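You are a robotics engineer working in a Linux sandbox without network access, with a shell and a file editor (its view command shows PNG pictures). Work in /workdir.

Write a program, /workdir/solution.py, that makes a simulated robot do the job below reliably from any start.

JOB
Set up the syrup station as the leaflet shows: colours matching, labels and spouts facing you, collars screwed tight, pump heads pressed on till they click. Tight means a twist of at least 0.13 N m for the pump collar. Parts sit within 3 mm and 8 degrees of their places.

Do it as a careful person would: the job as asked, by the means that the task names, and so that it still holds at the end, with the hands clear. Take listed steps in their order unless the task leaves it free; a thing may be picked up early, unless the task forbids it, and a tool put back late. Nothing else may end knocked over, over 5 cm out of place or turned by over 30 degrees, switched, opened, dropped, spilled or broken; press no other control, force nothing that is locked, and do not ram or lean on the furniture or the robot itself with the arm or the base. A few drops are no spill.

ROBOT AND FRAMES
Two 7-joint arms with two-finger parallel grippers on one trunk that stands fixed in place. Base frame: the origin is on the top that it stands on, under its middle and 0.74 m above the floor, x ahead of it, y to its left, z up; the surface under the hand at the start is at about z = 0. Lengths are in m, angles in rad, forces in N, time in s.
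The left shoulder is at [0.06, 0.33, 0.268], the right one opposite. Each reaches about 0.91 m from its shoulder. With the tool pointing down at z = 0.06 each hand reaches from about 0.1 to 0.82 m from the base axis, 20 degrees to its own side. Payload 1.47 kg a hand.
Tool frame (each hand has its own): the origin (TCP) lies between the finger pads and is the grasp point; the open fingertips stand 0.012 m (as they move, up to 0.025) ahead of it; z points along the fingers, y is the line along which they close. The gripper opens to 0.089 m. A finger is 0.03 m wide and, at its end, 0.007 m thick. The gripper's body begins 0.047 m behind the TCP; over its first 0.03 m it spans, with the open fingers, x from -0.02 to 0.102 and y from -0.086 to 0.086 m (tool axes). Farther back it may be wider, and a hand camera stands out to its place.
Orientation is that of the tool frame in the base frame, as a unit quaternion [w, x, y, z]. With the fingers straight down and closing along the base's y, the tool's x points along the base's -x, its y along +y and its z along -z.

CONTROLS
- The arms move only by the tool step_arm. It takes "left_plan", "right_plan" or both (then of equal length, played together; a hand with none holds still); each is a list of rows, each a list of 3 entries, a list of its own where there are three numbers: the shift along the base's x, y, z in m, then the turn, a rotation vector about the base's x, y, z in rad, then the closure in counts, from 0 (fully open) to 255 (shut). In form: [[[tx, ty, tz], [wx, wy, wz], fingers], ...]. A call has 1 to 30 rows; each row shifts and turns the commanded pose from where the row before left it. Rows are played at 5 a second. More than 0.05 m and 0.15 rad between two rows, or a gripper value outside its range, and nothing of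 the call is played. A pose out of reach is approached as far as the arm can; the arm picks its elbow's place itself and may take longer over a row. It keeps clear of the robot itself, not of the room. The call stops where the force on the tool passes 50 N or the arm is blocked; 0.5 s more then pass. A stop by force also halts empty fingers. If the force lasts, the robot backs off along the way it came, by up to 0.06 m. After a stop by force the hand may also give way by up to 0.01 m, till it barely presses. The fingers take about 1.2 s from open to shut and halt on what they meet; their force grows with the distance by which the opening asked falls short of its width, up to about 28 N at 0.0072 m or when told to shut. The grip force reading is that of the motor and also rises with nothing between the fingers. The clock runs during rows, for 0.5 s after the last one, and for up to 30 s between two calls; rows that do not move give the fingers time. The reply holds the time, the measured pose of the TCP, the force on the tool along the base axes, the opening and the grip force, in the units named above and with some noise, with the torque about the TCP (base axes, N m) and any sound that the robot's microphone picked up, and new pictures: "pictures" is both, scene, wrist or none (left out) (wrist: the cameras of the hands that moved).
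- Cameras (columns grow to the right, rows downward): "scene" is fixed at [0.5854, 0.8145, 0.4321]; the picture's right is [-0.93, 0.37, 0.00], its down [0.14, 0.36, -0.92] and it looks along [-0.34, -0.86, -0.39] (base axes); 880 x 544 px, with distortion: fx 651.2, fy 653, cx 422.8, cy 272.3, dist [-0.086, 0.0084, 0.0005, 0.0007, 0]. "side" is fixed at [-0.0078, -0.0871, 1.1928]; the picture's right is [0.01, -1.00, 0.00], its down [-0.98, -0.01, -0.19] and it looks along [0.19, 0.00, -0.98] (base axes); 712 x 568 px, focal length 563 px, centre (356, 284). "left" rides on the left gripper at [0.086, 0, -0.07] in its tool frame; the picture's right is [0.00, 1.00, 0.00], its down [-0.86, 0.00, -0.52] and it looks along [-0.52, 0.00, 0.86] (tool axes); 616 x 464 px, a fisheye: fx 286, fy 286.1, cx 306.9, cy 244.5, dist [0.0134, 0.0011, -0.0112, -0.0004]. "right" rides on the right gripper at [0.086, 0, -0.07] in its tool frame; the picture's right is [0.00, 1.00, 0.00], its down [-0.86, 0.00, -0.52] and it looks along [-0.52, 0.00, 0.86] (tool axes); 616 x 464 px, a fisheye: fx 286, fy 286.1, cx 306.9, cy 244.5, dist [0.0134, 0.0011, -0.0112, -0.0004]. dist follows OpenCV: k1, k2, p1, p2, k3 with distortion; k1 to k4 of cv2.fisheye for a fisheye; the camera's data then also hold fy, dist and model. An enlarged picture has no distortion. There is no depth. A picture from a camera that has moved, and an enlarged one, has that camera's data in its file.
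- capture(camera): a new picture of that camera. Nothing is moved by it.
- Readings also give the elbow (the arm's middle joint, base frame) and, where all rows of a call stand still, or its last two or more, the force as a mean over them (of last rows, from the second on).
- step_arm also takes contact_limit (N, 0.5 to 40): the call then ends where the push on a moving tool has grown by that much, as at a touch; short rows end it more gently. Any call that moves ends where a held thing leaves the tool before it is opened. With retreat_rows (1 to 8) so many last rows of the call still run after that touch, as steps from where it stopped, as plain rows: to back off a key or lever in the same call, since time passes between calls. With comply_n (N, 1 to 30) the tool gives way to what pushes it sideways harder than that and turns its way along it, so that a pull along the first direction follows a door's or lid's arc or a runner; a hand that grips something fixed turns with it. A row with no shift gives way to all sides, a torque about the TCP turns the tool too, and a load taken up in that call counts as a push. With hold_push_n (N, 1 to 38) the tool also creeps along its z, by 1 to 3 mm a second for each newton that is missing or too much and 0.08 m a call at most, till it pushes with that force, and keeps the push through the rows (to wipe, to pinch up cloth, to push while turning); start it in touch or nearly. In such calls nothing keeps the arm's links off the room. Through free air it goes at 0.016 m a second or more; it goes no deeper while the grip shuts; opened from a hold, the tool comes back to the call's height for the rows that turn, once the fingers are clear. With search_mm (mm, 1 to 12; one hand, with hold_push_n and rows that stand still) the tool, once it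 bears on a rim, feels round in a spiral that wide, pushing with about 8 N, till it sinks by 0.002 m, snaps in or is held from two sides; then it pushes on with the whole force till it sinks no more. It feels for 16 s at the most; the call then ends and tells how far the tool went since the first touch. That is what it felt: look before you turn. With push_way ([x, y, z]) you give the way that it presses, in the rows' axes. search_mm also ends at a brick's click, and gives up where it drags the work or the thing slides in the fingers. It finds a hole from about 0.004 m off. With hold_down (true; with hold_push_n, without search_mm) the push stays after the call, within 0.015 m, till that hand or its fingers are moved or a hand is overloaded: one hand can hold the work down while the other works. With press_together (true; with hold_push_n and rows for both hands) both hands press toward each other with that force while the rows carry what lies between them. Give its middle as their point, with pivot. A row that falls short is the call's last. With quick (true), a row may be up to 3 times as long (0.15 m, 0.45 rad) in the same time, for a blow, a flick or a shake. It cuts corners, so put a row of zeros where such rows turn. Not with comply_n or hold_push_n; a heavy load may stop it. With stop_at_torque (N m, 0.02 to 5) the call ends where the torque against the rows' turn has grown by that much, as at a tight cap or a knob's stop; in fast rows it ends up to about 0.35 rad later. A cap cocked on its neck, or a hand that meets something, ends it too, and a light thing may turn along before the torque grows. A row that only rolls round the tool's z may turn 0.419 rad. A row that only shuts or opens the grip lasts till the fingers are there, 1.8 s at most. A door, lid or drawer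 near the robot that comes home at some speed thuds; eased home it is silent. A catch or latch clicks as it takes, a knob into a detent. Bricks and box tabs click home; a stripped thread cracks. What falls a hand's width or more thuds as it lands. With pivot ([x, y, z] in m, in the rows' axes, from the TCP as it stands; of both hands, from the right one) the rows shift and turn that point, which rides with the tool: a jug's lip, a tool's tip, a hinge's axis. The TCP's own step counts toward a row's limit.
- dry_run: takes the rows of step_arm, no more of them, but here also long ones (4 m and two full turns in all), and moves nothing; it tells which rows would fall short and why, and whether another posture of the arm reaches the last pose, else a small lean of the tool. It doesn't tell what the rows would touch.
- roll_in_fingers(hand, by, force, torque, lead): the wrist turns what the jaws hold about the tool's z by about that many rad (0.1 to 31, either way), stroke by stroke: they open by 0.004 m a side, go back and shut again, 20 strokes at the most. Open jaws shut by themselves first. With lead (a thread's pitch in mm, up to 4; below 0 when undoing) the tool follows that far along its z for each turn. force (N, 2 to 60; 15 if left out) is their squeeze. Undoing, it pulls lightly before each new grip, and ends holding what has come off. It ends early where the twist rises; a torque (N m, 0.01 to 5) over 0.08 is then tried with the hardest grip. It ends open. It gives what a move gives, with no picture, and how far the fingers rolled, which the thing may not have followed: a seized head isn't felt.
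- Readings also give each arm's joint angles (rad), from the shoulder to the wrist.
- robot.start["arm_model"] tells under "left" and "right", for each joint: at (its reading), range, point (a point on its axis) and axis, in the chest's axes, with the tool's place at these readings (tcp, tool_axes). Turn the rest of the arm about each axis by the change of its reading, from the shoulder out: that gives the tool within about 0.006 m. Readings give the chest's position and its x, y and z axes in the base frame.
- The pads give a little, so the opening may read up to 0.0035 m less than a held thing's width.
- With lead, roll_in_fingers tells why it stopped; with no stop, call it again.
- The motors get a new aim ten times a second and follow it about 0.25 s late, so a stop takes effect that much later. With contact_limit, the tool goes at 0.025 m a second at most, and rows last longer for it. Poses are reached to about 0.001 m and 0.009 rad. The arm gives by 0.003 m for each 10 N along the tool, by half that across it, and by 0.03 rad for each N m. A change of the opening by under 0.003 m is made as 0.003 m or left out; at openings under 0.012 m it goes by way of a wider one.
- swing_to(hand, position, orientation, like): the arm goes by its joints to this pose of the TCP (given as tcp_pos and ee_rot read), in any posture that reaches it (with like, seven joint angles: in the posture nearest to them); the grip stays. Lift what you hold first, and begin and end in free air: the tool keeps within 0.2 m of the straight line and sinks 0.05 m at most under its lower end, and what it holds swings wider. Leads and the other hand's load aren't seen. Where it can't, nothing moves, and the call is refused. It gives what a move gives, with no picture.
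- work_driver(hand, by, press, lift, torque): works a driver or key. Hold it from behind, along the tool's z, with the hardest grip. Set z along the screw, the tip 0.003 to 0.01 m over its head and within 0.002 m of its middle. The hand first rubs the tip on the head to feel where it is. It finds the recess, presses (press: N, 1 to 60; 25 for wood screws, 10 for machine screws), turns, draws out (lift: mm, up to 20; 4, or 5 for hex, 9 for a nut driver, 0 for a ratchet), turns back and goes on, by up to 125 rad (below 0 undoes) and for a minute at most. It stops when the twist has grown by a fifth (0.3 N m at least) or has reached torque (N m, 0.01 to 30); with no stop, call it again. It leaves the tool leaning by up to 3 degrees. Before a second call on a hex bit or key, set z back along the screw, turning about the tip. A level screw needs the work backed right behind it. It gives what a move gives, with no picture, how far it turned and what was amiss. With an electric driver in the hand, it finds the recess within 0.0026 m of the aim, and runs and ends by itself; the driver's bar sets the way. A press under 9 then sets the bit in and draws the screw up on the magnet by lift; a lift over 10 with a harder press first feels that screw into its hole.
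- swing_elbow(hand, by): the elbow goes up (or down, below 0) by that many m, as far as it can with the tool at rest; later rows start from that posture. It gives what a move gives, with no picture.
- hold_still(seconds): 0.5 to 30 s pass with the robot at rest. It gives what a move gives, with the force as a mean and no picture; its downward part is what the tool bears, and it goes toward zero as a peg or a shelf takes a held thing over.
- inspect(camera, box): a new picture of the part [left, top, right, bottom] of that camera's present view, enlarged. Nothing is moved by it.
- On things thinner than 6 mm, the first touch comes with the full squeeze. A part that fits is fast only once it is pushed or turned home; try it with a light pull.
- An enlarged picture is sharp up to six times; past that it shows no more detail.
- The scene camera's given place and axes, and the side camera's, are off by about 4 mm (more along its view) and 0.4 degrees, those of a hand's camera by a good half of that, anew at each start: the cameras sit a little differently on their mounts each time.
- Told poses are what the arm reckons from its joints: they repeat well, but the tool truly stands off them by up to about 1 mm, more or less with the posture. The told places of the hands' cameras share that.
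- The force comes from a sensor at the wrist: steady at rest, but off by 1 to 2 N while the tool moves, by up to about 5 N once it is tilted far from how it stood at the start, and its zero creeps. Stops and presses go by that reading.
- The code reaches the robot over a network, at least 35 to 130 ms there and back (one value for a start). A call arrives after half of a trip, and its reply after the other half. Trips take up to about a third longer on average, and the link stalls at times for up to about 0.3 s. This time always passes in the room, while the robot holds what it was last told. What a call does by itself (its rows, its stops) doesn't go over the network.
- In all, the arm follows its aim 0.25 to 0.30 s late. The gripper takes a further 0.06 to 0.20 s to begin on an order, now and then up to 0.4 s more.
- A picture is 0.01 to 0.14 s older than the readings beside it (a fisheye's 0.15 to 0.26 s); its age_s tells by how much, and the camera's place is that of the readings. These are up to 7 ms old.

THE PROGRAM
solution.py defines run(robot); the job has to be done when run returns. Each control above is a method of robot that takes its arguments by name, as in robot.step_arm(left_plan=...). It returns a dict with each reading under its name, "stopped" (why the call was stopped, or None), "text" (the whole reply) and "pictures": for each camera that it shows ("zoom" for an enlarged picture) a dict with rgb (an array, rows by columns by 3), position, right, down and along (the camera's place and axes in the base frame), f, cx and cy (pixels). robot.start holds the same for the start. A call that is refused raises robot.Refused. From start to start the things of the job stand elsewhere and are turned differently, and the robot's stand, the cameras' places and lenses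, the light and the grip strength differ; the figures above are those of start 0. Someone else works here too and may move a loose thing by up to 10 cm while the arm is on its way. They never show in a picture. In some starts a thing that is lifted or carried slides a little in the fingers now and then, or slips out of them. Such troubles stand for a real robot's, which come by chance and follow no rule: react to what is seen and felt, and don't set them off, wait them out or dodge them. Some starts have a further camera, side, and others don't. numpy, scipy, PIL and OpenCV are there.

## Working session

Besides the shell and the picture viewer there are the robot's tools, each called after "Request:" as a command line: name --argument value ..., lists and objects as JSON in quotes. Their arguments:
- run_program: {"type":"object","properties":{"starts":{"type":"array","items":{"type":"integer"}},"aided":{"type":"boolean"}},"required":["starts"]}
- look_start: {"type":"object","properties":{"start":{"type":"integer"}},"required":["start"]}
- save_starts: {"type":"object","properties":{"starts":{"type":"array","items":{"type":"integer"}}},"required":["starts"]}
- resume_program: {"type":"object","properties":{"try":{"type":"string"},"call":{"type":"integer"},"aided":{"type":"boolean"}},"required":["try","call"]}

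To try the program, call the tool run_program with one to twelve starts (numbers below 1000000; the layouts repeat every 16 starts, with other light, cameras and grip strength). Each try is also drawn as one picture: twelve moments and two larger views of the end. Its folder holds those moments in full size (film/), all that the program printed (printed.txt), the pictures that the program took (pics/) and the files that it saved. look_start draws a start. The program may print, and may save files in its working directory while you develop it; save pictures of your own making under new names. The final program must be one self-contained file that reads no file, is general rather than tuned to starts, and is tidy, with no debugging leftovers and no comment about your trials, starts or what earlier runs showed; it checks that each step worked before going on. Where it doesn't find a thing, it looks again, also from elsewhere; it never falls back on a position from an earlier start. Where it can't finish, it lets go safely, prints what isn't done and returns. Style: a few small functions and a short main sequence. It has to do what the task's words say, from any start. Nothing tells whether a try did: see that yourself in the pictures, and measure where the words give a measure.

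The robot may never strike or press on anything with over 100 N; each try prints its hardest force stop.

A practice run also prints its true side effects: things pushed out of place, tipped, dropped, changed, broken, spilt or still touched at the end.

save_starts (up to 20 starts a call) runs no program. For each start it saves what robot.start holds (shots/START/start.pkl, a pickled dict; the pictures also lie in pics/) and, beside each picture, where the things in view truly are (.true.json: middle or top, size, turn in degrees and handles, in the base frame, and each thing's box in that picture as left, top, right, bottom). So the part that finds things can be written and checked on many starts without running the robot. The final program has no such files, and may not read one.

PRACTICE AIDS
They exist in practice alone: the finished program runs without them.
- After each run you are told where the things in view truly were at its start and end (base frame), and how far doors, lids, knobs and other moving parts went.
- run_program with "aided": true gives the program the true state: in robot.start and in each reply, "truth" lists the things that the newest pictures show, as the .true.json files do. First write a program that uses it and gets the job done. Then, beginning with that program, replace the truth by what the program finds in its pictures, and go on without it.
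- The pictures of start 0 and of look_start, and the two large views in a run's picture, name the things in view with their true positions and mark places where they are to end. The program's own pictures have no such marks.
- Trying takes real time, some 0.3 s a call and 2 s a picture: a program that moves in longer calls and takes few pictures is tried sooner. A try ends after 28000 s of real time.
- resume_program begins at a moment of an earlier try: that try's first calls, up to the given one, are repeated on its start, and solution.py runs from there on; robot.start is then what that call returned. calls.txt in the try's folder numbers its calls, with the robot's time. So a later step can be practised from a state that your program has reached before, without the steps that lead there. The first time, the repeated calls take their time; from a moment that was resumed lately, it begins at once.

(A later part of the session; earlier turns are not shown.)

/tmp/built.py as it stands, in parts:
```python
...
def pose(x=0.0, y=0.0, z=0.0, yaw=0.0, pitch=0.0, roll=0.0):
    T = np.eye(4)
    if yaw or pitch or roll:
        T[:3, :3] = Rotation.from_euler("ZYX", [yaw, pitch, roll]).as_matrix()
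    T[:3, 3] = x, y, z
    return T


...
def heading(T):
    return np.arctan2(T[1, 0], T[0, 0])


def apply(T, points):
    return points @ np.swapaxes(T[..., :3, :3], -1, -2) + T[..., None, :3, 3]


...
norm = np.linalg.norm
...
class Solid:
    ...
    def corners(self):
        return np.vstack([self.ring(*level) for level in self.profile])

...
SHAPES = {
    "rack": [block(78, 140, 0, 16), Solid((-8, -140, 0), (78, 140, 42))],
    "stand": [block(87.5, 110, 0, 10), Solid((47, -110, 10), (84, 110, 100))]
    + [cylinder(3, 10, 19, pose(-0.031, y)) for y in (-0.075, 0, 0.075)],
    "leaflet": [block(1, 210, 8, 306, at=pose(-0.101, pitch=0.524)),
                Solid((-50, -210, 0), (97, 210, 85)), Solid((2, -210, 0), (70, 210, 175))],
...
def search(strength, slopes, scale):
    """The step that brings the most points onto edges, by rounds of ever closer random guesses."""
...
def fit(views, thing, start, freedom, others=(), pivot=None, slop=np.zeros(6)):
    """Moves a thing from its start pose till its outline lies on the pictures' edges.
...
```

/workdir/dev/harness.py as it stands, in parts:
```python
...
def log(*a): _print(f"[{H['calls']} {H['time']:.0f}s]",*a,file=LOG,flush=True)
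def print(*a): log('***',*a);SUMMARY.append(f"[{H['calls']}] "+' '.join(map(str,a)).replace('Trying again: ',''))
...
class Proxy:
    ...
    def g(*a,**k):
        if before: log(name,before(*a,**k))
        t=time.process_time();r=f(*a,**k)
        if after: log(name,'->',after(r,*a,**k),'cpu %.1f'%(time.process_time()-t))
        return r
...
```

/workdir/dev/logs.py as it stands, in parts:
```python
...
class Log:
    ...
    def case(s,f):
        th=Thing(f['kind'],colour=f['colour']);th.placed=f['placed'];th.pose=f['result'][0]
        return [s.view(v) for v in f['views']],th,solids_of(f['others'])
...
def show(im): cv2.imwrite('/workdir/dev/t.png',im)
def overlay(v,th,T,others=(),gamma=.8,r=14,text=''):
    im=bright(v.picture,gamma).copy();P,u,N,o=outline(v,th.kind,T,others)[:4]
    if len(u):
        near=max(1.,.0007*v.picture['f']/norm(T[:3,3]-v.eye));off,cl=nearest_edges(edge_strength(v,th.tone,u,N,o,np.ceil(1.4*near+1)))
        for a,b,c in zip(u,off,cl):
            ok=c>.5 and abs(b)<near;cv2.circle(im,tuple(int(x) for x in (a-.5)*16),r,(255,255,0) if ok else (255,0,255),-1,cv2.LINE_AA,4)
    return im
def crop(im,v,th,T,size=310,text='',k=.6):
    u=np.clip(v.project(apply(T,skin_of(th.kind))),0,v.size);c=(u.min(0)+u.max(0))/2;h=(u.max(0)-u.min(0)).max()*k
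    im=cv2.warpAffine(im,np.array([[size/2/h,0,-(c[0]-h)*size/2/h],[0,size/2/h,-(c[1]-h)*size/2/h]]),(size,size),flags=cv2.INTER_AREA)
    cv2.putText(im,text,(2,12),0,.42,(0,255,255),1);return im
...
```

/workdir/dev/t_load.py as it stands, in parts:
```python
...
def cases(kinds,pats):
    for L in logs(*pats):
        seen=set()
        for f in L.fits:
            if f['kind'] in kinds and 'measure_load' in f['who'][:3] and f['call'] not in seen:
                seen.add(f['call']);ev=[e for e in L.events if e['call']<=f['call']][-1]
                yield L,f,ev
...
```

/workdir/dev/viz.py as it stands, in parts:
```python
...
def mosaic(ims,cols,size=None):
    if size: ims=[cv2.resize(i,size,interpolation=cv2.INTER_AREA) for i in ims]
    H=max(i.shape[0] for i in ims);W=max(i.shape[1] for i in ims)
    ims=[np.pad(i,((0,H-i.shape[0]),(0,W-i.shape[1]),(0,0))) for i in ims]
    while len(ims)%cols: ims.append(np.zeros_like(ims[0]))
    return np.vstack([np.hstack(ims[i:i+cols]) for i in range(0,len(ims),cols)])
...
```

```bash
. /workdir/dev/env; cd /workdir; cat dev/logs.py; cat dev/sim.py; cat dev/t_tumble.py; cat dev/ed.py
```

```text
"""offline access to what the harness logged"""
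import sys,os,hashlib;sys.path.insert(0,'/workdir/dev')
from fake import *
from viz import mosaic,bright,plane,cv2
g=module();globals().update({k:v for k,v in g.items() if not k.startswith('__')})
np.set_printoptions(precision=1,suppress=True,linewidth=200)
KIND={'syrup rack':'rack','pump stand':'stand','leaflet':'leaflet','drip pan':'pan','drip grate':'grate','syrup pump':'pump','pump collar':'collar','pump head':'head'}
def true_pose(t):
    k=KIND.get(t['name'],'bottle');T=pose(*t['centre'][:2],t['foot_top_z'][0],np.radians(t['yaw']+90))
    if k=='head': T=T@pose(0.0225)
    if k=='pump': T=T@pose(z=0.088)
    return k,T
def nearest(truth,kind,T):
    c=[(norm(U[:3,3]-T[:3,3]),U,t) for t in truth for k,U in [true_pose(t)] if k==kind]
    return min(c,key=lambda x:x[0]) if c else (9,None,None)
def solids_of(ss): return [Solid(*s) for s in ss]
def load_log(run):
    f=open(f'/workdir/runs/{run}/log.pkl','rb');D=pickle.load(f)
    while True:
        try: d=pickle.load(f)
        except Exception: return D
        D['fits']+=d['fits'];D['events']+=d['events'];D['states'].update(d['states'])
class Log:
    def __init__(s,run):
        s.run=run;s.dir=f'/workdir/runs/{run}';s.__dict__.update(load_log(run))
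        try: s.index=pickle.load(open(s.dir+'/index.pkl','rb'))
        except Exception:
            s.index={hashlib.md5(np.ascontiguousarray(cv2.imread(f)[:,:,::-1]).tobytes()).hexdigest():f for f in glob.glob(s.dir+'/pics/*.png')}
            pickle.dump(s.index,open(s.dir+'/index.pkl','wb'))
    def view(s,d):
        return View(dict(d['pic'],rgb=cv2.imread(s.index[d['key']])[:,:,::-1].copy()),d['camera'],solids_of(d['blinds']),d['mount'])
    def case(s,f):
        th=Thing(f['kind'],colour=f['colour']);th.placed=f['placed'];th.pose=f['result'][0]
        return [s.view(v) for v in f['views']],th,solids_of(f['others'])
    def scene(s,state):
        F=Fake(g,int(s.run.split('start')[1]));F.start=dict(s.start,pictures={c:dict(p,rgb=np.zeros((464,616,3),np.uint8)) for c,p in s.start['pictures'].items()})
        F.arms={k:Arm(F,k) for k in('left','right')};S=Scene(F);S.active=S.arms[state['active']]
        for t,d in zip(S.things,state['things']): vars(t).update({k:((dict(v) if isinstance(v,dict) else dict.fromkeys(v,0)) if k=='faces' else v) for k,v in d.items() if k not in('tone','seat')})
        for a,d in zip(S.arms,state['arms']): vars(a).update(d);a.load=None if d['load'] is None else S.things[d['load']];a.rest=a.load and RESTS[a.load.kind][d.get('rest',0)];F.q[a.side]=a.joints.copy();F.w[a.side]=a.width
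        S.parked={S.other(a):a.body(berths(S,a)[0],BERTH) for a in S.arms}
        return S
def logs(*pats): return [Log(f.split('/')[-2]) for p in pats for f in sorted(glob.glob(f'/workdir/runs/{p}*/log.pkl'))]
def show(im): cv2.imwrite('/workdir/dev/t.png',im)
def overlay(v,th,T,others=(),gamma=.8,r=14,text=''):
    im=bright(v.picture,gamma).copy();P,u,N,o=outline(v,th.kind,T,others)[:4]
    if len(u):
        near=max(1.,.0007*v.picture['f']/norm(T[:3,3]-v.eye));off,cl=nearest_edges(edge_strength(v,th.tone,u,N,o,np.ceil(1.4*near+1)))
        for a,b,c in zip(u,off,cl):
            ok=c>.5 and abs(b)<near;cv2.circle(im,tuple(int(x) for x in (a-.5)*16),r,(255,255,0) if ok else (255,0,255),-1,cv2.LINE_AA,4)
    return im
def crop(im,v,th,T,size=310,text='',k=.6):
    u=np.clip(v.project(apply(T,skin_of(th.kind))),0,v.size);c=(u.min(0)+u.max(0))/2;h=(u.max(0)-u.min(0)).max()*k
    im=cv2.warpAffine(im,np.array([[size/2/h,0,-(c[0]-h)*size/2/h],[0,size/2/h,-(c[1]-h)*size/2/h]]),(size,size),flags=cv2.INTER_AREA)
    cv2.putText(im,text,(2,12),0,.42,(0,255,255),1);return im
import json
LAY=pickle.load(open('/workdir/dev/layouts.pkl','rb'))
def raw_view(run,name,err=np.zeros(6)):
    """a View from pics/ alone"""
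    f=f'/workdir/runs/{run}/pics/{name}';p=json.load(open(f+'.json'));p['rgb']=cv2.imread(f+'.png')[:,:,::-1].copy()
    cam=camera_pose(p);M=np.eye(4);M[:3]=np.array([[0,1,0],[-.86,0,-.52],[-.52,0,.86],[.086,0,-.07]]).T;tool=cam@inverse(M)
    return View(p,cam@nudge(np.array(err)/1e3),MAST+COLUMNS+[s.moved(tool) for s in [x.grown(1.5) for x in hand_solids(OPEN)[:7]]+[PALM]])
def wide_names(run): return sorted((f.split('/')[-1][:-4] for f in glob.glob(f'/workdir/runs/{run}/pics/*.png') if 'left' in f or 'right' in f),key=lambda n:int(n.split('_')[0]))
"""offline end-to-end run: kinematic fake + vision stubbed by truth. usage: sim.py verbose layouts..."""
from fake import *
import time,builtins
np.set_printoptions(precision=2,suppress=True,linewidth=200)
g=module();G=type('G',(),{})();vars(G).update(g);globals().update({k:v for k,v in g.items() if not k.startswith('__')})
LAY=pickle.load(open('/workdir/dev/layouts.pkl','rb'))
class World(Fake):
    def __init__(s,n,lay=None):
        super().__init__(g,n);s.items=[[k,c,T.copy()] for k,c,T in lay or LAY[n]];s.held={};s.widths={};s.clock=0
        cs=iter(COLOURS)
        for it in s.items:
            if it[0]=='head': it[1]=next(cs)
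    def tool(s,n): return s.arms[n].forward(s.q[n][None])[0][0]
    def reply(s,**k):
        for n,(it,grasp) in s.held.items(): it[2]=s.tool(n)@grasp
        return super().reply(**k)
    def swing_to(s,hand,position,orientation,like):
        s.clock+=2+np.abs(np.array(like)-s.q[hand]).max();return super().swing_to(hand,position,orientation,like)
    def step_arm(s,**k):
        extra={};n=[n for n in s.arms if n+'_plan' in k][0];T=s.tool(n);c=k[n+'_plan'][0][2]
        under=[it for it in s.items if it[0] in TOPS and norm(it[2][:2,3]-T[:2,3])<.01 and s.w[n]<.002 and n not in s.held]
        top=max([it[2][2,3]+TOPS[it[0]]+.025 for it in under],default=-1)
        if 'search_mm' in k: k={n+'_plan':[[[0,0,-.003],[0,0,0],c]]}
        elif 'hold_push_n' in k:
            for it in under: it[2][2,3]=.1595;extra=dict(heard='snap')
            k={n+'_plan':[[[0,0,.1595+.0525-T[2,3]],[0,0,0],c]]}
        elif T[2,3]+sum(r[0][2] for r in k[n+'_plan'])<top: k={n+'_plan':[[[0,0,top-T[2,3]],[0,0,0],c]]};extra=dict(stopped='touch')
        super().step_arm(**k)
        for n in s.arms:
            if n+'_plan' not in k: continue
            rows=k[n+'_plan'];s.clock+=.8+sum(max(.2,norm(r[0])/.025*('contact_limit' in k)) for r in rows);T=s.tool(n)
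            if n in s.held:
                it=s.held[n][0];w=s.widths[n]
                if s.w[n]>w:
                    del s.held[n];rest=rest_of(it[0],it[2]).pose;hs=np.array(dict(pan=[0,.01],grate=[0,.014],pump=[.1,.132],collar=[0,.127],head=[0,.163]).get(it[0],[0,.01]))
                    if not s.held: it[2][2,3]=hs[np.abs(hs-it[2][2,3]).argmin()] if upright(rest) else rest[2,3]
                else: s.w[n]=w
            elif not np.any(rows[0][0]) and not np.any(rows[0][1]):
                tip=apply(T,np.array([[0,0,.018]]));d,it=min(((gap(apply(inverse(it[2]),tip),SHAPES[it[0]])[0],it) for it in s.items if it[0] in HOLDS),key=lambda x:x[0])
                w=HOLDS[it[0]].width if (inverse(it[2])@T)[2,2]<-.6 else rest_of(it[0],it[2]).hold.width
                if d<.012 and s.w[n]<w: s.held[n]=it,inverse(T)@it[2];s.w[n]=s.widths[n]=w
        return s.reply(**extra)
    def roll_in_fingers(s,hand,**k):
        T=s.tool(hand);s.clock+=60;it=min((it for it in s.items if it[0]=='collar'),key=lambda it:norm(it[2][:3,3]-T[:3,3]));d=it[2][2,3]-.121;it[2][2,3]-=d
        s.step_arm(**{hand+'_plan':[[[0,0,-d],[0,0,0],100]]});return s.reply(stopped='the twist at the wrist rose to the torque asked for')
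    def inspect(s,camera,box): return dict(pictures={'zoom':s.capture(camera)['pictures'][camera]})
W=None
def candidates(thing): return [it[2] for it in W.items if it[0]==thing.kind and it[1]==thing.colour]
def fit(views,thing,start,freedom,others=(),pivot=None,slop=None):
    n=SYMMETRY.get(thing.kind,1)*(30 if SYMMETRY.get(thing.kind)==12 else 1)
    for T in candidates(thing):
        if norm(T[:3,3]-start[:3,3])<max(3*freedom[0],.005) and (thing.placed or views[-1].shows(apply(T,skin_of(thing.kind)),others).mean()>.1):
            T=min((T@pose(yaw=y) for y in np.arange(n)*2*np.pi/n),key=lambda U:norm(U-start))
            if not misfit(T,start,1,.5): return T,.9,np.eye(4)
    return start,0.,np.eye(4)
def spots(view,thing,rest,others):
    out=[]
    for T in candidates(thing):
        if norm(T[:3,3]-view.eye)<.66 and view.shows(apply(T,skin_of(thing.kind)),others).mean()>.6:
            r=rest_of(thing.kind,T).pose
            if upright(rest) and abs(T[2,2])>.7: out.append(pose(*T[:2,3],0,heading(T)+(np.pi/2 if thing.kind=='bottle' else 0)))
            elif r is rest: out.append(T)
    return out
def label_contrast(view,b,turn): return 1.3*any(it[0]=='bottle' and not misfit(it[2],b.pose@pose(yaw=turn),.02,.3) for it in W.items)-.2
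g.update(fit=fit,spots=spots,label_contrast=label_contrast)
def desc(w):
    if w.cost==np.inf: return 'NONE'
    T=w.at@w.grip;return f"{w.arm.side[0]} c{w.cost:.1f} p{np.degrees(np.arccos(min(1,-T[2,2]))):.0f} sw{w.joints[2]:.1f} sh{norm(w.hover[:2,3]-T[:2,3])*100:.0f} {T[:2,3]}"
OUT=[]
def go_over(S,t,w,*a):
    if VERB or w.cost>4.5: OUT.append(f'{t}: {desc(w)}')
    return G.go_over(S,t,w,*a)
def travel(S,a,q):
    ok=G.travel(S,a,q)
    if not ok and VERB: OUT.append(f'no travel {a.side} {a.joints} -> {q}')
    return ok
g['travel']=travel;g['go_over']=go_over;g['print']=lambda *a:OUT.append(' '.join(map(str,a)).replace('Trying again','!'))
def play(n,lay=None):
    global W;W=World(n,lay);t0=time.time();OUT.clear();g['viewpoints'].cache_clear()
    try: g['run'](W)
    finally: print(f'{n} cpu {time.time()-t0:.0f} calls {W.calls} sim {W.clock:.0f}',*OUT[:None if VERB else 8],sep='\n   ' if VERB else ' | ',flush=True)
VERB=0
if __name__=='__main__':
    VERB=int(sys.argv[1])
    for n in sys.argv[2:]: play(int(n))
"""offline: parts start tumbled. usage: t_tumble.py verbose layout kind:index..."""
import sim,os
from sim import *
sim.VERB=int(sys.argv[1]);n=int(sys.argv[2]);lay=[list(x) for x in LAY[n]]
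for a in sys.argv[3:]:
    k,i=a.split(':');it=[x for x in lay if x[0]==k and upright(x[2])][0];T=it[2]
    if k=='pump': T=pose(*map(float,os.environ.get("AT",".25,-.05").split(",")),0,1.)
    it[2]=pose(*T[:2,3],0,heading(T))@TUMBLED[k][int(i)].pose
sim.play(n,lay)
def sub(f,a,b):
    f='/workdir/src/'+[x for x in __import__('os').listdir('/workdir/src') if x.startswith(str(f))][0] if isinstance(f,int) else f
    s=open(f).read();assert s.count(a)==1,(f,a,s.count(a));open(f,'w').write(s.replace(a,b))
def between(f,a,b,new):
    f='/workdir/src/'+[x for x in __import__('os').listdir('/workdir/src') if x.startswith(str(f))][0] if isinstance(f,int) else f
    s=open(f).read();i=s.index(a);j=s.index(b,i+1) if b else len(s);open(f,'w').write(s[:i]+new+s[j:])
```

```bash
. /workdir/dev/env; cd /workdir
ls -la --time-style=full-iso runs/024_start*/log.txt runs/024_start*/film.png | awk '{print $7,$9}'; ls -la --time-style=full-iso runs/024_start1/pics | sed -n '4,5p;$p' | awk '{print $7,$9}'
grep -h "line_up locate . pump" runs/024_start*/log.txt runs/026*/log.txt runs/020_start4/log.txt | awk '{print $7,$8, $NF=="!!"?"BAD":""}' | sort | uniq -c | awk '{printf "%s:%s%s(%s) ",$2,$3,$4,$1}'; echo;  dev/lg 026_start3 836 1080 | grep -v "go_over\|SWING\|choose_view" | head -70
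```

```text
00:00:00.000000000 runs/024_start0/film.png
04:27:42.645164429 runs/024_start0/log.txt
00:00:00.000000000 runs/024_start1/film.png
04:51:06.688661562 runs/024_start1/log.txt
00:00:00.000000000 runs/024_start2/film.png
04:48:07.824655024 runs/024_start2/log.txt
00:00:00.000000000 runs/024_start3/film.png
04:53:03.576665834 runs/024_start3/log.txt
00:00:00.000000000 runs/024_start5/film.png
04:28:35.380612172 runs/024_start5/log.txt
00:00:00.000000000 runs/024_start6/film.png
04:49:36.816658277 runs/024_start6/log.txt
00:00:00.000000000 runs/024_start7/film.png
04:55:52.760672017 runs/024_start7/log.txt
00:00:00.000000000 runs/024_start8/film.png
04:30:44.863579558 runs/024_start8/log.txt
00:00:00.000000000 000_left.json
00:00:00.000000000 000_left.png
00:00:00.000000000 908_zoom.png
NO:0.11BAD(1) NO:0.13BAD(2) NO:0.17BAD(1) NO:0.19BAD(1) NO:0.21BAD(1) ok:0.42BAD(1) ok:0.44BAD(2) ok:0.45BAD(1) ok:0.52BAD(1) ok:0.53BAD(1) ok:0.56BAD(1) ok:0.58(1) ok:0.60(1) ok:0.63BAD(1) ok:0.68(1) ok:0.69(2) ok:0.70(2) ok:0.72(3) ok:0.73(2) ok:0.74(3) ok:0.75(4) ok:0.76(6) ok:0.77(5) ok:0.78(3) ok:0.80(2) ok:0.82(4) ok:0.84(2) ok:0.85(1) ok:0.86(1) ok:0.92(1) 
[841 1410s] reach locate r yellow head ok 0.85 at [346. -89.7 164. ] moved [-3.1 1.2 0. ] err [-1.5 -0.1 -0. ] -0.4deg tilt 1
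[845 1418s] in row 16 (right hand): touch [([-0.9, -0.9, 0.3])] 
[845 1418s] proud -> yellow head 4.6 force [-0.9 -0.9 0.3]
[846 1421s] PUSH 12 None [([347.4, -89.5, 216.4])] ["right joints allow a turn about the tool's z of: [3.665, -3.316]"] [([-3.7, -2.9, 12.1])]
[847 1423s] PUSH 22 None [([348.3, -88.7, 215.6])] ["right joints allow a turn about the tool's z of: [3.665, -3.316]"] [([-5.3, -4.7, 21.9])]
[848 1425s] PUSH 30 None [([349. , -88.7, 211.6])] ["right joints allow a turn about the tool's z of: [2.967, -3.316]", 'heard: snap'] [([-7.3, -8.2, 30.1])]
[848 1425s] step_arm stopped: None heard: snap [([-7.3, -8.2, 30.1])] 
[850 1432s] in row 21 (right hand): touch [([-1. , -0.7, 0.3])] 
[850 1432s] proud -> yellow head -0.5 force [-1. -0.7 0.3]
[855 1436s] check locate r yellow head ok 0.91 at [347. -88.7 159. ] moved [1. 1.1 0. ] err [-1.5 -0.1 -1. ] -0.3deg 
[855 1436s] ==== advance red head 11 cpu 11 rss 124
[864 1445s] reach locate r red head ok 0.87 at [344.3 86.6 164. ] moved [-1.8 -8.3 0. ] err [-1.2 -0.1 -0. ] -0.0deg tilt 1
[868 1450s] grip -> width 28.2
[870 1453s] ==== advance red head 11 cpu 12 rss 126
[873 1454s] load red head 0.91 0.96 0.91 shift [-0. 0.2 -0.8] turn [ 0. -0. -0.4] width 28.2 err [-1.4 -0.3 0.5] 0.2deg tilt 1
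[878 1456s] load red head 0.94 0.96 0.96 shift [-0. 0.1 0.1] turn [ 0. 0. -0.] width 28.2 err [-1.3 -0.4 0.1] 0.2deg tilt 1
[882 1459s] load red head 0.93 0.96 0.95 shift [ 0.1 -0. 0.1] turn [-0. 0. 0.] width 28.2 err [-1.4 -0.3 0.1] 0.2deg tilt 1
[883 1459s] line_up locate r pump ok 0.44 at [346.4 91.3 132. ] moved [-2.5 2.1 0. ] err [ 0.4 49.3 -3. ] tilt 38 !!
[887 1461s] load red head 0.95 0.95 shift [-0.2 0. -0.1] turn [0. 0. 0.1] width 28.2 err [-1.2 -0.2 -0. ] 0.1deg tilt 1
[888 1461s] line_up locate r pump ok 0.42 at [338.1 89.1 132. ] moved [-8.2 -2.2 0. ] err [-7.9 47.1 -3. ] tilt 38 !!
[892 1464s] load red head 0.93 0.96 0.95 shift [ 0.1 -0.1 0. ] turn [ 0. -0. -0.] width 28.2 err [-1.7 -0.6 -0.1] 0.2deg tilt 1
[893 1464s] line_up locate r pump ok 0.44 at [339.5 89.1 132. ] moved [ 1.4 -0. 0. ] err [-6.5 47.1 -3. ] tilt 38 !!
[896 1468s] seat -> tool-target [ 0.5 -0.7 -1.7] force [-0.9 -0.5 -0.1]
[897 1469s] step_arm stopped: None heard: thud [([-0.7, -0.4, 0. ])] 
[902 1472s] check locate r red head NO 0.09 at [339. 88.7 164. ] moved [-0.5 -0.4 0. ] err [-8.5 98.3 4. ] -1.9deg tilt 4 !!
[902 1472s] *** Trying again: the red head does not sit right
[902 1472s] ==== advance red head 11 cpu 13 rss 127
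[905 1474s] look_for locate r rack ok 0.72 at [311.4 -0.5 0. ] moved [-0.1 -0.4 0. ] err [-0.6 0.5 0. ] 0.1deg 
[906 1474s] look_for locate r red head ok 0.82 at [230.1 375.9 27. ] moved [ 0.9 -0.4 -0. ] err [42.6 1.1 27. ] 180.0deg tilt 180 !!
[916 1497s] reach locate r red head ok 0.93 at [231.9 373.4 27. ] moved [ 1.8 -2.5 0. ] err [44.4 -1.4 27. ] 180.0deg tilt 180 !!
[920 1502s] grip -> width 14.7
[922 1506s] ==== advance red head 11 cpu 23 rss 127
[931 1520s] load red head 0.99 shift [-2.4 0.7 -1.5] turn [ 0. 0. -0.] width 14.7 err [-39.6 -27.7 15.6] 136.0deg tilt 90 !!
[934 1526s] grip -> width 28.2
[937 1534s] ==== advance red head 11 cpu 24 rss 161
[940 1536s] load red head 0.98 shift [ 0.6 -0.8 0.4] turn [-0. 0. 0.8] width 28.2 err [-36.7 -28.9 13.5] 129.9deg tilt 90 !!
[949 1548s] load red head 0.80 0.80 0.80 0.82 0.78 0.25 0.54 0.80 shift [-0.4 -0.4 -0.3] turn [ 0. -0.1 -0.1] width 28.2 err [ 1.5 -1.1 1.5] 0.1deg 
[953 1551s] load red head 0.81 0.82 0.81 0.83 0.77 0.44 0.50 0.81 shift [ 0.4 -0.3 0. ] turn [-0. 0. -0.2] width 28.2 err [ 0.8 -0.9 1.2] 0.3deg 
[954 1551s] line_up locate l pump NO 0.19 at [339.7 86.6 132. ] moved [ 0.6 -2.3 0. ] err [-6.3 44.6 -3. ] tilt 38 !!
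[954 1551s] *** Trying again: the pump can't be made out under the red head
[956 1554s] ==== advance red head 11 cpu 25 rss 161
[959 1554s] look_for locate l rack ok 0.88 at [311. -2. 0.] moved [0.3 0.4 0. ] err [-1. -1. 0.] -0.3deg 
[962 1557s] load red head 0.79 0.79 0.80 0.80 0.66 0.23 0.54 0.80 shift [-0.1 0.4 0. ] turn [ 0. -0. 0.2] width 28.2 err [ 1.3 -1. 1.2] 0.1deg 
[967 1560s] load red head 0.80 0.80 0.80 0.81 0.63 0.24 0.50 0.81 shift [-0.5 -0.2 -0.2] turn [0. 0. 0.1] width 28.2 err [ 1.2 -1. 1.1] -0.4deg tilt 1
[971 1563s] load red head 0.81 0.81 0.81 0.81 0.74 0.29 0.48 0.81 shift [ 0.6 -0.1 0. ] turn [-0. 0. -0.] width 28.2 err [ 0.8 -1.7 1.5] -0.4deg tilt 1
[972 1563s] line_up locate l pump NO 0.17 at [340.3 86.3 132. ] moved [ 0.9 -0.9 0. ] err [-5.7 44.3 -3. ] tilt 38 !!
[972 1563s] *** Trying again: the pump can't be made out under the red head
[974 1565s] ==== advance red head 11 cpu 29 rss 161
[977 1566s] look_for locate l rack ok 0.87 at [311.2 -2.2 0. ] moved [0.1 0.3 0. ] err [-0.8 -1.2 0. ] -0.3deg 
[980 1569s] load red head 0.80 0.79 0.80 0.81 0.74 0.31 0.52 0.80 shift [-0.4 0.1 0.1] turn [ 0. -0. -0.] width 28.2 err [ 1.6 -0.9 1.5] -0.4deg tilt 1
[985 1571s] load red head 0.79 0.79 0.78 0.81 0.74 0.23 0.53 0.79 shift [ 0. 0. -0.] turn [ 0. -0. -0.] width 28.2 err [ 1.6 -0.8 1.5] -0.4deg tilt 1
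[989 1575s] load red head 0.81 0.81 0.81 0.81 0.75 0.35 0.49 0.81 shift [ 0.5 0. -0.1] turn [-0. 0. 0.] width 28.2 err [ 1.2 -0.9 1.3] -0.4deg tilt 1
[990 1575s] line_up locate l pump NO 0.21 at [341. 85.8 132. ] moved [ 1.5 -1.3 0. ] err [-5. 43.8 -3. ] tilt 38 !!
[990 1575s] *** Trying again: the pump can't be made out under the red head
[992 1577s] ==== advance red head 11 cpu 32 rss 161
[995 1578s] look_for locate l rack ok 0.86 at [311.1 -2.1 0. ] moved [0.1 0.3 0. ] err [-0.9 -1.1 0. ] -0.2deg 
[998 1580s] load red head 0.81 0.81 0.81 0.83 0.77 0.28 0.53 0.82 shift [-0.5 -0. 0.1] turn [ 0. -0. 0.] width 28.2 err [ 1.6 -0.9 0.8] -0.4deg tilt 1
[1003 1590s] load red head 0.98 shift [ 0.6 0. -0.6] turn [-0. -0. 5.3] width 27.5 err [ 0.4 -0.9 2.7] -0.4deg tilt 1
[1003 1590s] *** Trying again: the red head has slid between the jaws
[1003 1590s] ==== advance red head 11 cpu 40 rss 161
[1006 1592s] load red head 0.98 shift [-0. 0.1 0. ] turn [ 0. 0. -0.] width 27.5 err [ 0.4 -0.8 2.7] -0.4deg tilt 1
[1011 1601s] load red head 0.98 shift [-0. -0.1 -0.1] turn [ 0. -0. 0.] width 27.5 err [ 0.6 -0.9 2.7] -0.1deg tilt 1
[1015 1613s] in row 6 (left hand): touch [([ 0.6, 0.3, -1. ])] 
[1018 1619s] ==== advance red head 11 cpu 48 rss 161
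[1021 1620s] look_for locate l red head ok 0.87 at [180. -60.2 0. ] moved [-0.2 -0. 0. ] err [ 0.5 -1.2 0. ] -0.4deg 
[1032 1654s] reach locate l red head ok 0.92 at [178.1 -58.8 0. ] moved [-1.9 1.4 0. ] err [-1.4 0.2 0. ] -0.2deg 
[1036 1660s] grip -> width 28.2
[1038 1663s] ==== advance red head 11 cpu 64 rss 161
[1041 1664s] load red head 0.94 0.95 0.94 shift [ 0.9 -0.9 -0.3] turn [-0. -0. -0.6] width 28.2 err [-1.8 0.3 1.1] 0.0deg tilt 1
[1046 1667s] load red head 0.96 shift [ 0.1 -0.2 -0. ] turn [ 0. -0. -0.1] width 28.2 err [-1.9 0.7 1.4] -0.2deg 
```

```bash
. /workdir/dev/env; cd /workdir; cat > dev/shares.py <<'E'
import re,sys,glob,collections,numpy as np
D=collections.defaultdict(list)
for p in sys.argv[1:]:
  for f in glob.glob(f'/workdir/runs/{p}*/log.txt'):
    for l in open(f):
        m=re.search(r'(\w+) locate . (?:\w+ )?(\w+) (ok|NO) ([\d.]+) at .* err \[([^\]]*)\](.*)',l)
        if m and 'tilt 1' not in m[6].replace('tilt 1 ','').replace('tilt 1\n','') :
            e=np.hypot(*map(float,m[5].split()[:2]));D[m[2],m[1]].append((float(m[4]),e,m[3]=='ok'))
for k,v in sorted(D.items()):
    v=np.array(v);g=v[v[:,1]<3.5];b=v[(v[:,1]>=3.5)&(v[:,2]>0)]
    print(*k,len(g),np.percentile(g[:,0],[0,5,50]).round(2) if len(g) else '', 'rejected good',int((g[:,2]==0).sum()),'| accepted bad',[f'{s:.2f}/{e:.0f}' for s,e,_ in b][:8] if k[0]!='leaflet' else '')
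E
python dev/shares.py 024 020
```

```text
bottle check 23 [0.78 0.79 0.83] rejected good 0 | accepted bad []
bottle line_up 21 [0.76 0.77 0.91] rejected good 0 | accepted bad []
bottle look_for 25 [0.57 0.66 0.78] rejected good 0 | accepted bad []
bottle reach 26 [0.47 0.7  0.76] rejected good 0 | accepted bad ['0.73/4', '0.61/7', '0.68/5']
bottle review 2 [0.6  0.6  0.64] rejected good 0 | accepted bad []
bottle scan 60 [0.51 0.58 0.75] rejected good 7 | accepted bad ['0.73/5', '0.76/5', '0.68/4', '0.86/5']
collar check 18 [0.74 0.77 0.88] rejected good 0 | accepted bad []
collar look_for 24 [0.66 0.68 0.9 ] rejected good 0 | accepted bad []
collar reach 36 [0.8  0.82 0.92] rejected good 0 | accepted bad []
collar review 1 [0.86 0.86 0.86] rejected good 0 | accepted bad ['0.54/5']
collar scan 66 [0.42 0.69 0.9 ] rejected good 1 | accepted bad ['0.94/5', '0.92/4', '0.99/4', '0.94/4', '0.98/4']
grate look_for 8 [0.77 0.78 0.88] rejected good 0 | accepted bad []
grate reach 15 [0.62 0.63 0.7 ] rejected good 0 | accepted bad ['0.72/14']
grate scan 8 [0.74 0.75 0.83] rejected good 0 | accepted bad ['0.77/4', '0.74/14']
head check 28 [0.47 0.55 0.85] rejected good 1 | accepted bad ['0.64/4', '0.52/4']
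head look_for 27 [0.   0.53 0.87] rejected good 2 | accepted bad ['0.62/8']
head reach 31 [0.45 0.48 0.86] rejected good 2 | accepted bad ['0.65/4']
head review 1 [0.54 0.54 0.54] rejected good 0 | accepted bad []
head scan 59 [0.49 0.58 0.85] rejected good 7 | accepted bad ['0.90/8', '0.92/8', '0.92/8', '0.83/4', '0.68/5', '0.91/4', '0.63/13']
leaflet look_for 5 [0.55 0.56 0.69] rejected good 0 | accepted bad 
leaflet scan 6 [0.57 0.58 0.74] rejected good 0 | accepted bad 
pan look_for 8 [0.92 0.93 0.98] rejected good 0 | accepted bad []
pan reach 14 [0.76 0.76 0.86] rejected good 0 | accepted bad ['0.92/5']
pan scan 10 [0.63 0.68 0.86] rejected good 0 | accepted bad ['0.91/4']
pump check 18 [0.68 0.73 0.78] rejected good 0 | accepted bad []
pump line_up 42 [0.58 0.68 0.76] rejected good 0 | accepted bad []
pump reach 18 [0.8  0.82 0.86] rejected good 0 | accepted bad []
pump scan 36 [0.71 0.74 0.84] rejected good 0 | accepted bad ['0.58/4', '0.53/4', '0.81/5']
rack line_up 63 [0.48 0.66 0.81] rejected good 0 | accepted bad []
rack look_for 8 [0.69 0.71 0.83] rejected good 0 | accepted bad ['0.52/4']
rack reach 27 [0.6  0.62 0.84] rejected good 0 | accepted bad []
rack scan 8 [0.57 0.6  0.79] rejected good 2 | accepted bad ['0.86/5', '0.55/4', '0.56/4']
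stand look_for 1 [0.53 0.53 0.53] rejected good 0 | accepted bad ['0.67/4', '0.65/4']
stand scan 5 [0.48 0.49 0.77] rejected good 0 | accepted bad ['0.74/4', '0.71/5']
```

```bash
. /workdir/dev/env; cd /workdir; cat > /tmp/lie.py <<'E'
from logs import *
L=Log('026_start3');seen=set();cases=[]
for f in L.fits:
    if f['kind']=='head' and 1074<f['call'] and 'locate' in f['who'] and f['call'] not in seen:
        ts=[t for t in f['truth'] if t['name']=='pump head' and 50<t['tilt']<100]
        if ts and norm(np.array(ts[0]['centre'][:2])-f['start'][:2,3])<.04 and f['views'][0]['pic']['f']>400: seen.add(f['call']);cases.append((f,ts[0]))
print(len(cases),cases[0][1])
# geometric rests
pts=np.vstack([s.corners() for s in SHAPES['head']]);h=ConvexHull(pts);com=np.array([-.005,0,.0177]);out=[]
for sx,eq in zip(h.simplices,h.equations):
    n=eq[:3];p=com-(com@n+eq[3])*n;w=np.linalg.lstsq(np.r_[pts[sx].T,np.ones((1,3))],np.r_[p,1],rcond=None)[0]
    if w.min()>-.05: out.append((round(np.degrees(np.arccos(-n[2]))),round(np.degrees(np.arctan2(n[1],n[0]))),round(-eq[3]*1e3,1)))
print(sorted(set(out)))
ims=[]
for f,t in cases[::max(1,len(cases)//6)][:6]:
    vs,th,oth=L.case(f);res=[]
    for side in(1,-1):
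      for yaw in np.arange(12)*np.pi/6:
        R=pose(yaw=yaw)@pose(z=.007,pitch=1.17)@pose(yaw=side*1.75);c=apply(R,np.array([[-.0225,0,.0135]]))[0]
        T=pose(*(np.array(t['centre'][:2])-c[:2]))@R
        if abs((heading(T)-np.radians(t['yaw']+90)+np.pi)%(2*np.pi)-np.pi)<.4: res.append(fit(vs,th,T,np.array([.006,.006,.001,.1,.1,.15]),oth)[:2])
    T,s=max(res,key=lambda r:r[1]);n=-T[2,:3]
    print(f['call'],'%.2f'%s,'tilt %.0f az %.0f z %.1f'%(np.degrees(np.arccos(-n[2])),np.degrees(np.arctan2(n[1],n[0])),T[2,3]*1e3),'low %.1f'%(apply(T,pts)[:,2].min()*1e3))
    ims.append(crop(overlay(vs[0],th,T,oth),vs[0],th,T,text='%.2f'%s))
show(mosaic(ims,3))
E
cd dev && python /tmp/lie.py
```

```text
210 {'name': 'pump head', 'centre': [0.338, 0.292, 0.009], 'size': [0.028, 0.073, 0.027], 'yaw': 72.0, 'tilt': 67, 'foot_top_z': [-0.014, 0.032]}
[(0, 180, np.float64(-0.0)), (10, -174, np.float64(1.3)), (10, 174, np.float64(1.3)), (10, 180, np.float64(1.3)), (23, -119, np.float64(2.9)), (23, 119, np.float64(2.9)), (65, -99, np.float64(6.8)), (65, -6, np.float64(6.8)), (65, 0, np.float64(6.8)), (65, 6, np.float64(6.8)), (65, 99, np.float64(6.8)), (90, -101, np.float64(14.0)), (90, -6, np.float64(14.0)), (90, 0, np.float64(14.0)), (90, 6, np.float64(14.0)), (90, 101, np.float64(14.0)), (180, -180, np.float64(27.0))]
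1075 0.87 tilt 67 az 99 z 6.7 low -0.6
1215 0.79 tilt 67 az 99 z 6.6 low -0.9
1580 0.91 tilt 67 az 99 z 7.0 low -0.3
1702 0.90 tilt 67 az 99 z 7.1 low -0.2
1809 0.92 tilt 68 az 98 z 7.1 low -0.6
1927 0.78 tilt 66 az 99 z 7.2 low 0.0
```

View /workdir/dev/t.png

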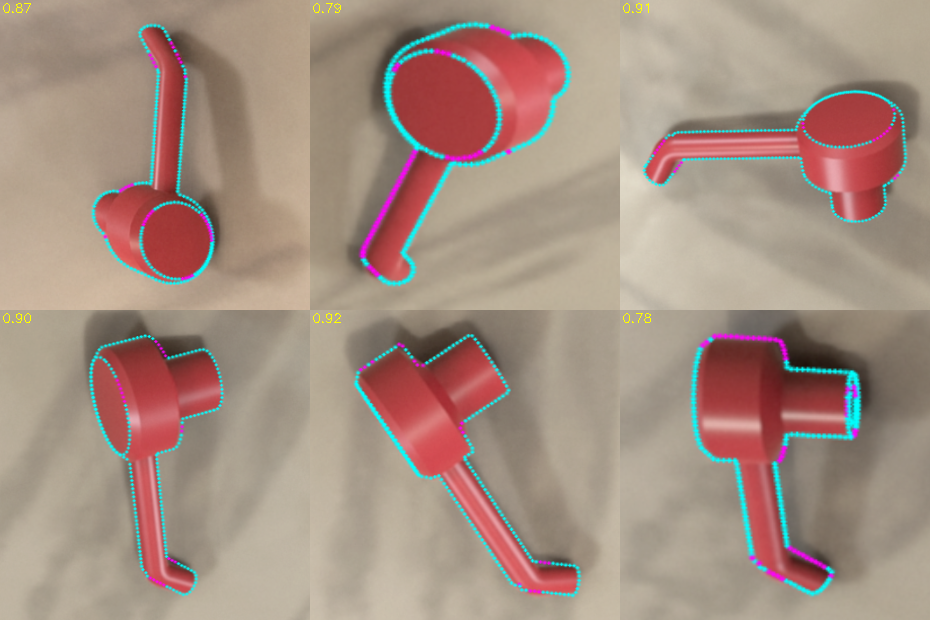

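```bash
. /workdir/dev/env; cd /workdir; for r in runs/024_start* runs/020_start4 runs/018_start* ; do grep -v read_label $r/log.txt 2>/dev/null| grep -B2 -A6 "slipped out" | grep "stopped\|slipped\|look_for" | sed -e "s|^|${r#runs/} |" -e 's/array//g' -e 's/  */ /g' | cut -c1-210; done | head -40
```

```text
024_start1 [655 1156s] step_arm stopped: stopped in row 4 (left hand): the held thing left the tool heard: None [([ 0.8, 0.2, -0.8])] 
024_start1 [655 1156s] *** The green head has slipped out of the jaws.
024_start1 [661 1161s] look_for locate l green head ok 0.74 at [142.3 -5.3 10. ] moved [ 0.2 -0.5 0. ] err [-1.2 -1.3 10. ] 0.7deg tilt 11 !!
024_start3 [307 479s] step_arm stopped: stopped in row 4 (left hand): the held thing left the tool heard: None [([ 0.3, 0. , -1. ])] 
024_start3 [307 479s] *** The yellow bottle has slipped out of the jaws.
024_start3 [313 484s] look_for locate l yellow bottle ok 0.96 at [544. 403.9 0. ] moved [0.3 0.1 0. ] err [-1. -1.1 0. ] -0.5deg 
024_start7 [470 720s] step_arm stopped: stopped in row 7 (left hand): the held thing left the tool heard: thud [([0.1, 0.3, 0. ])] 
024_start7 [470 720s] *** The collar has slipped out of the jaws.
024_start7 [477 724s] look_for locate l collar ok 0.75 at [ 214. -189.1 17. ] moved [-0.5 0.1 0. ] err [ 0. -0.1 17. ] tilt 180 !!
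```

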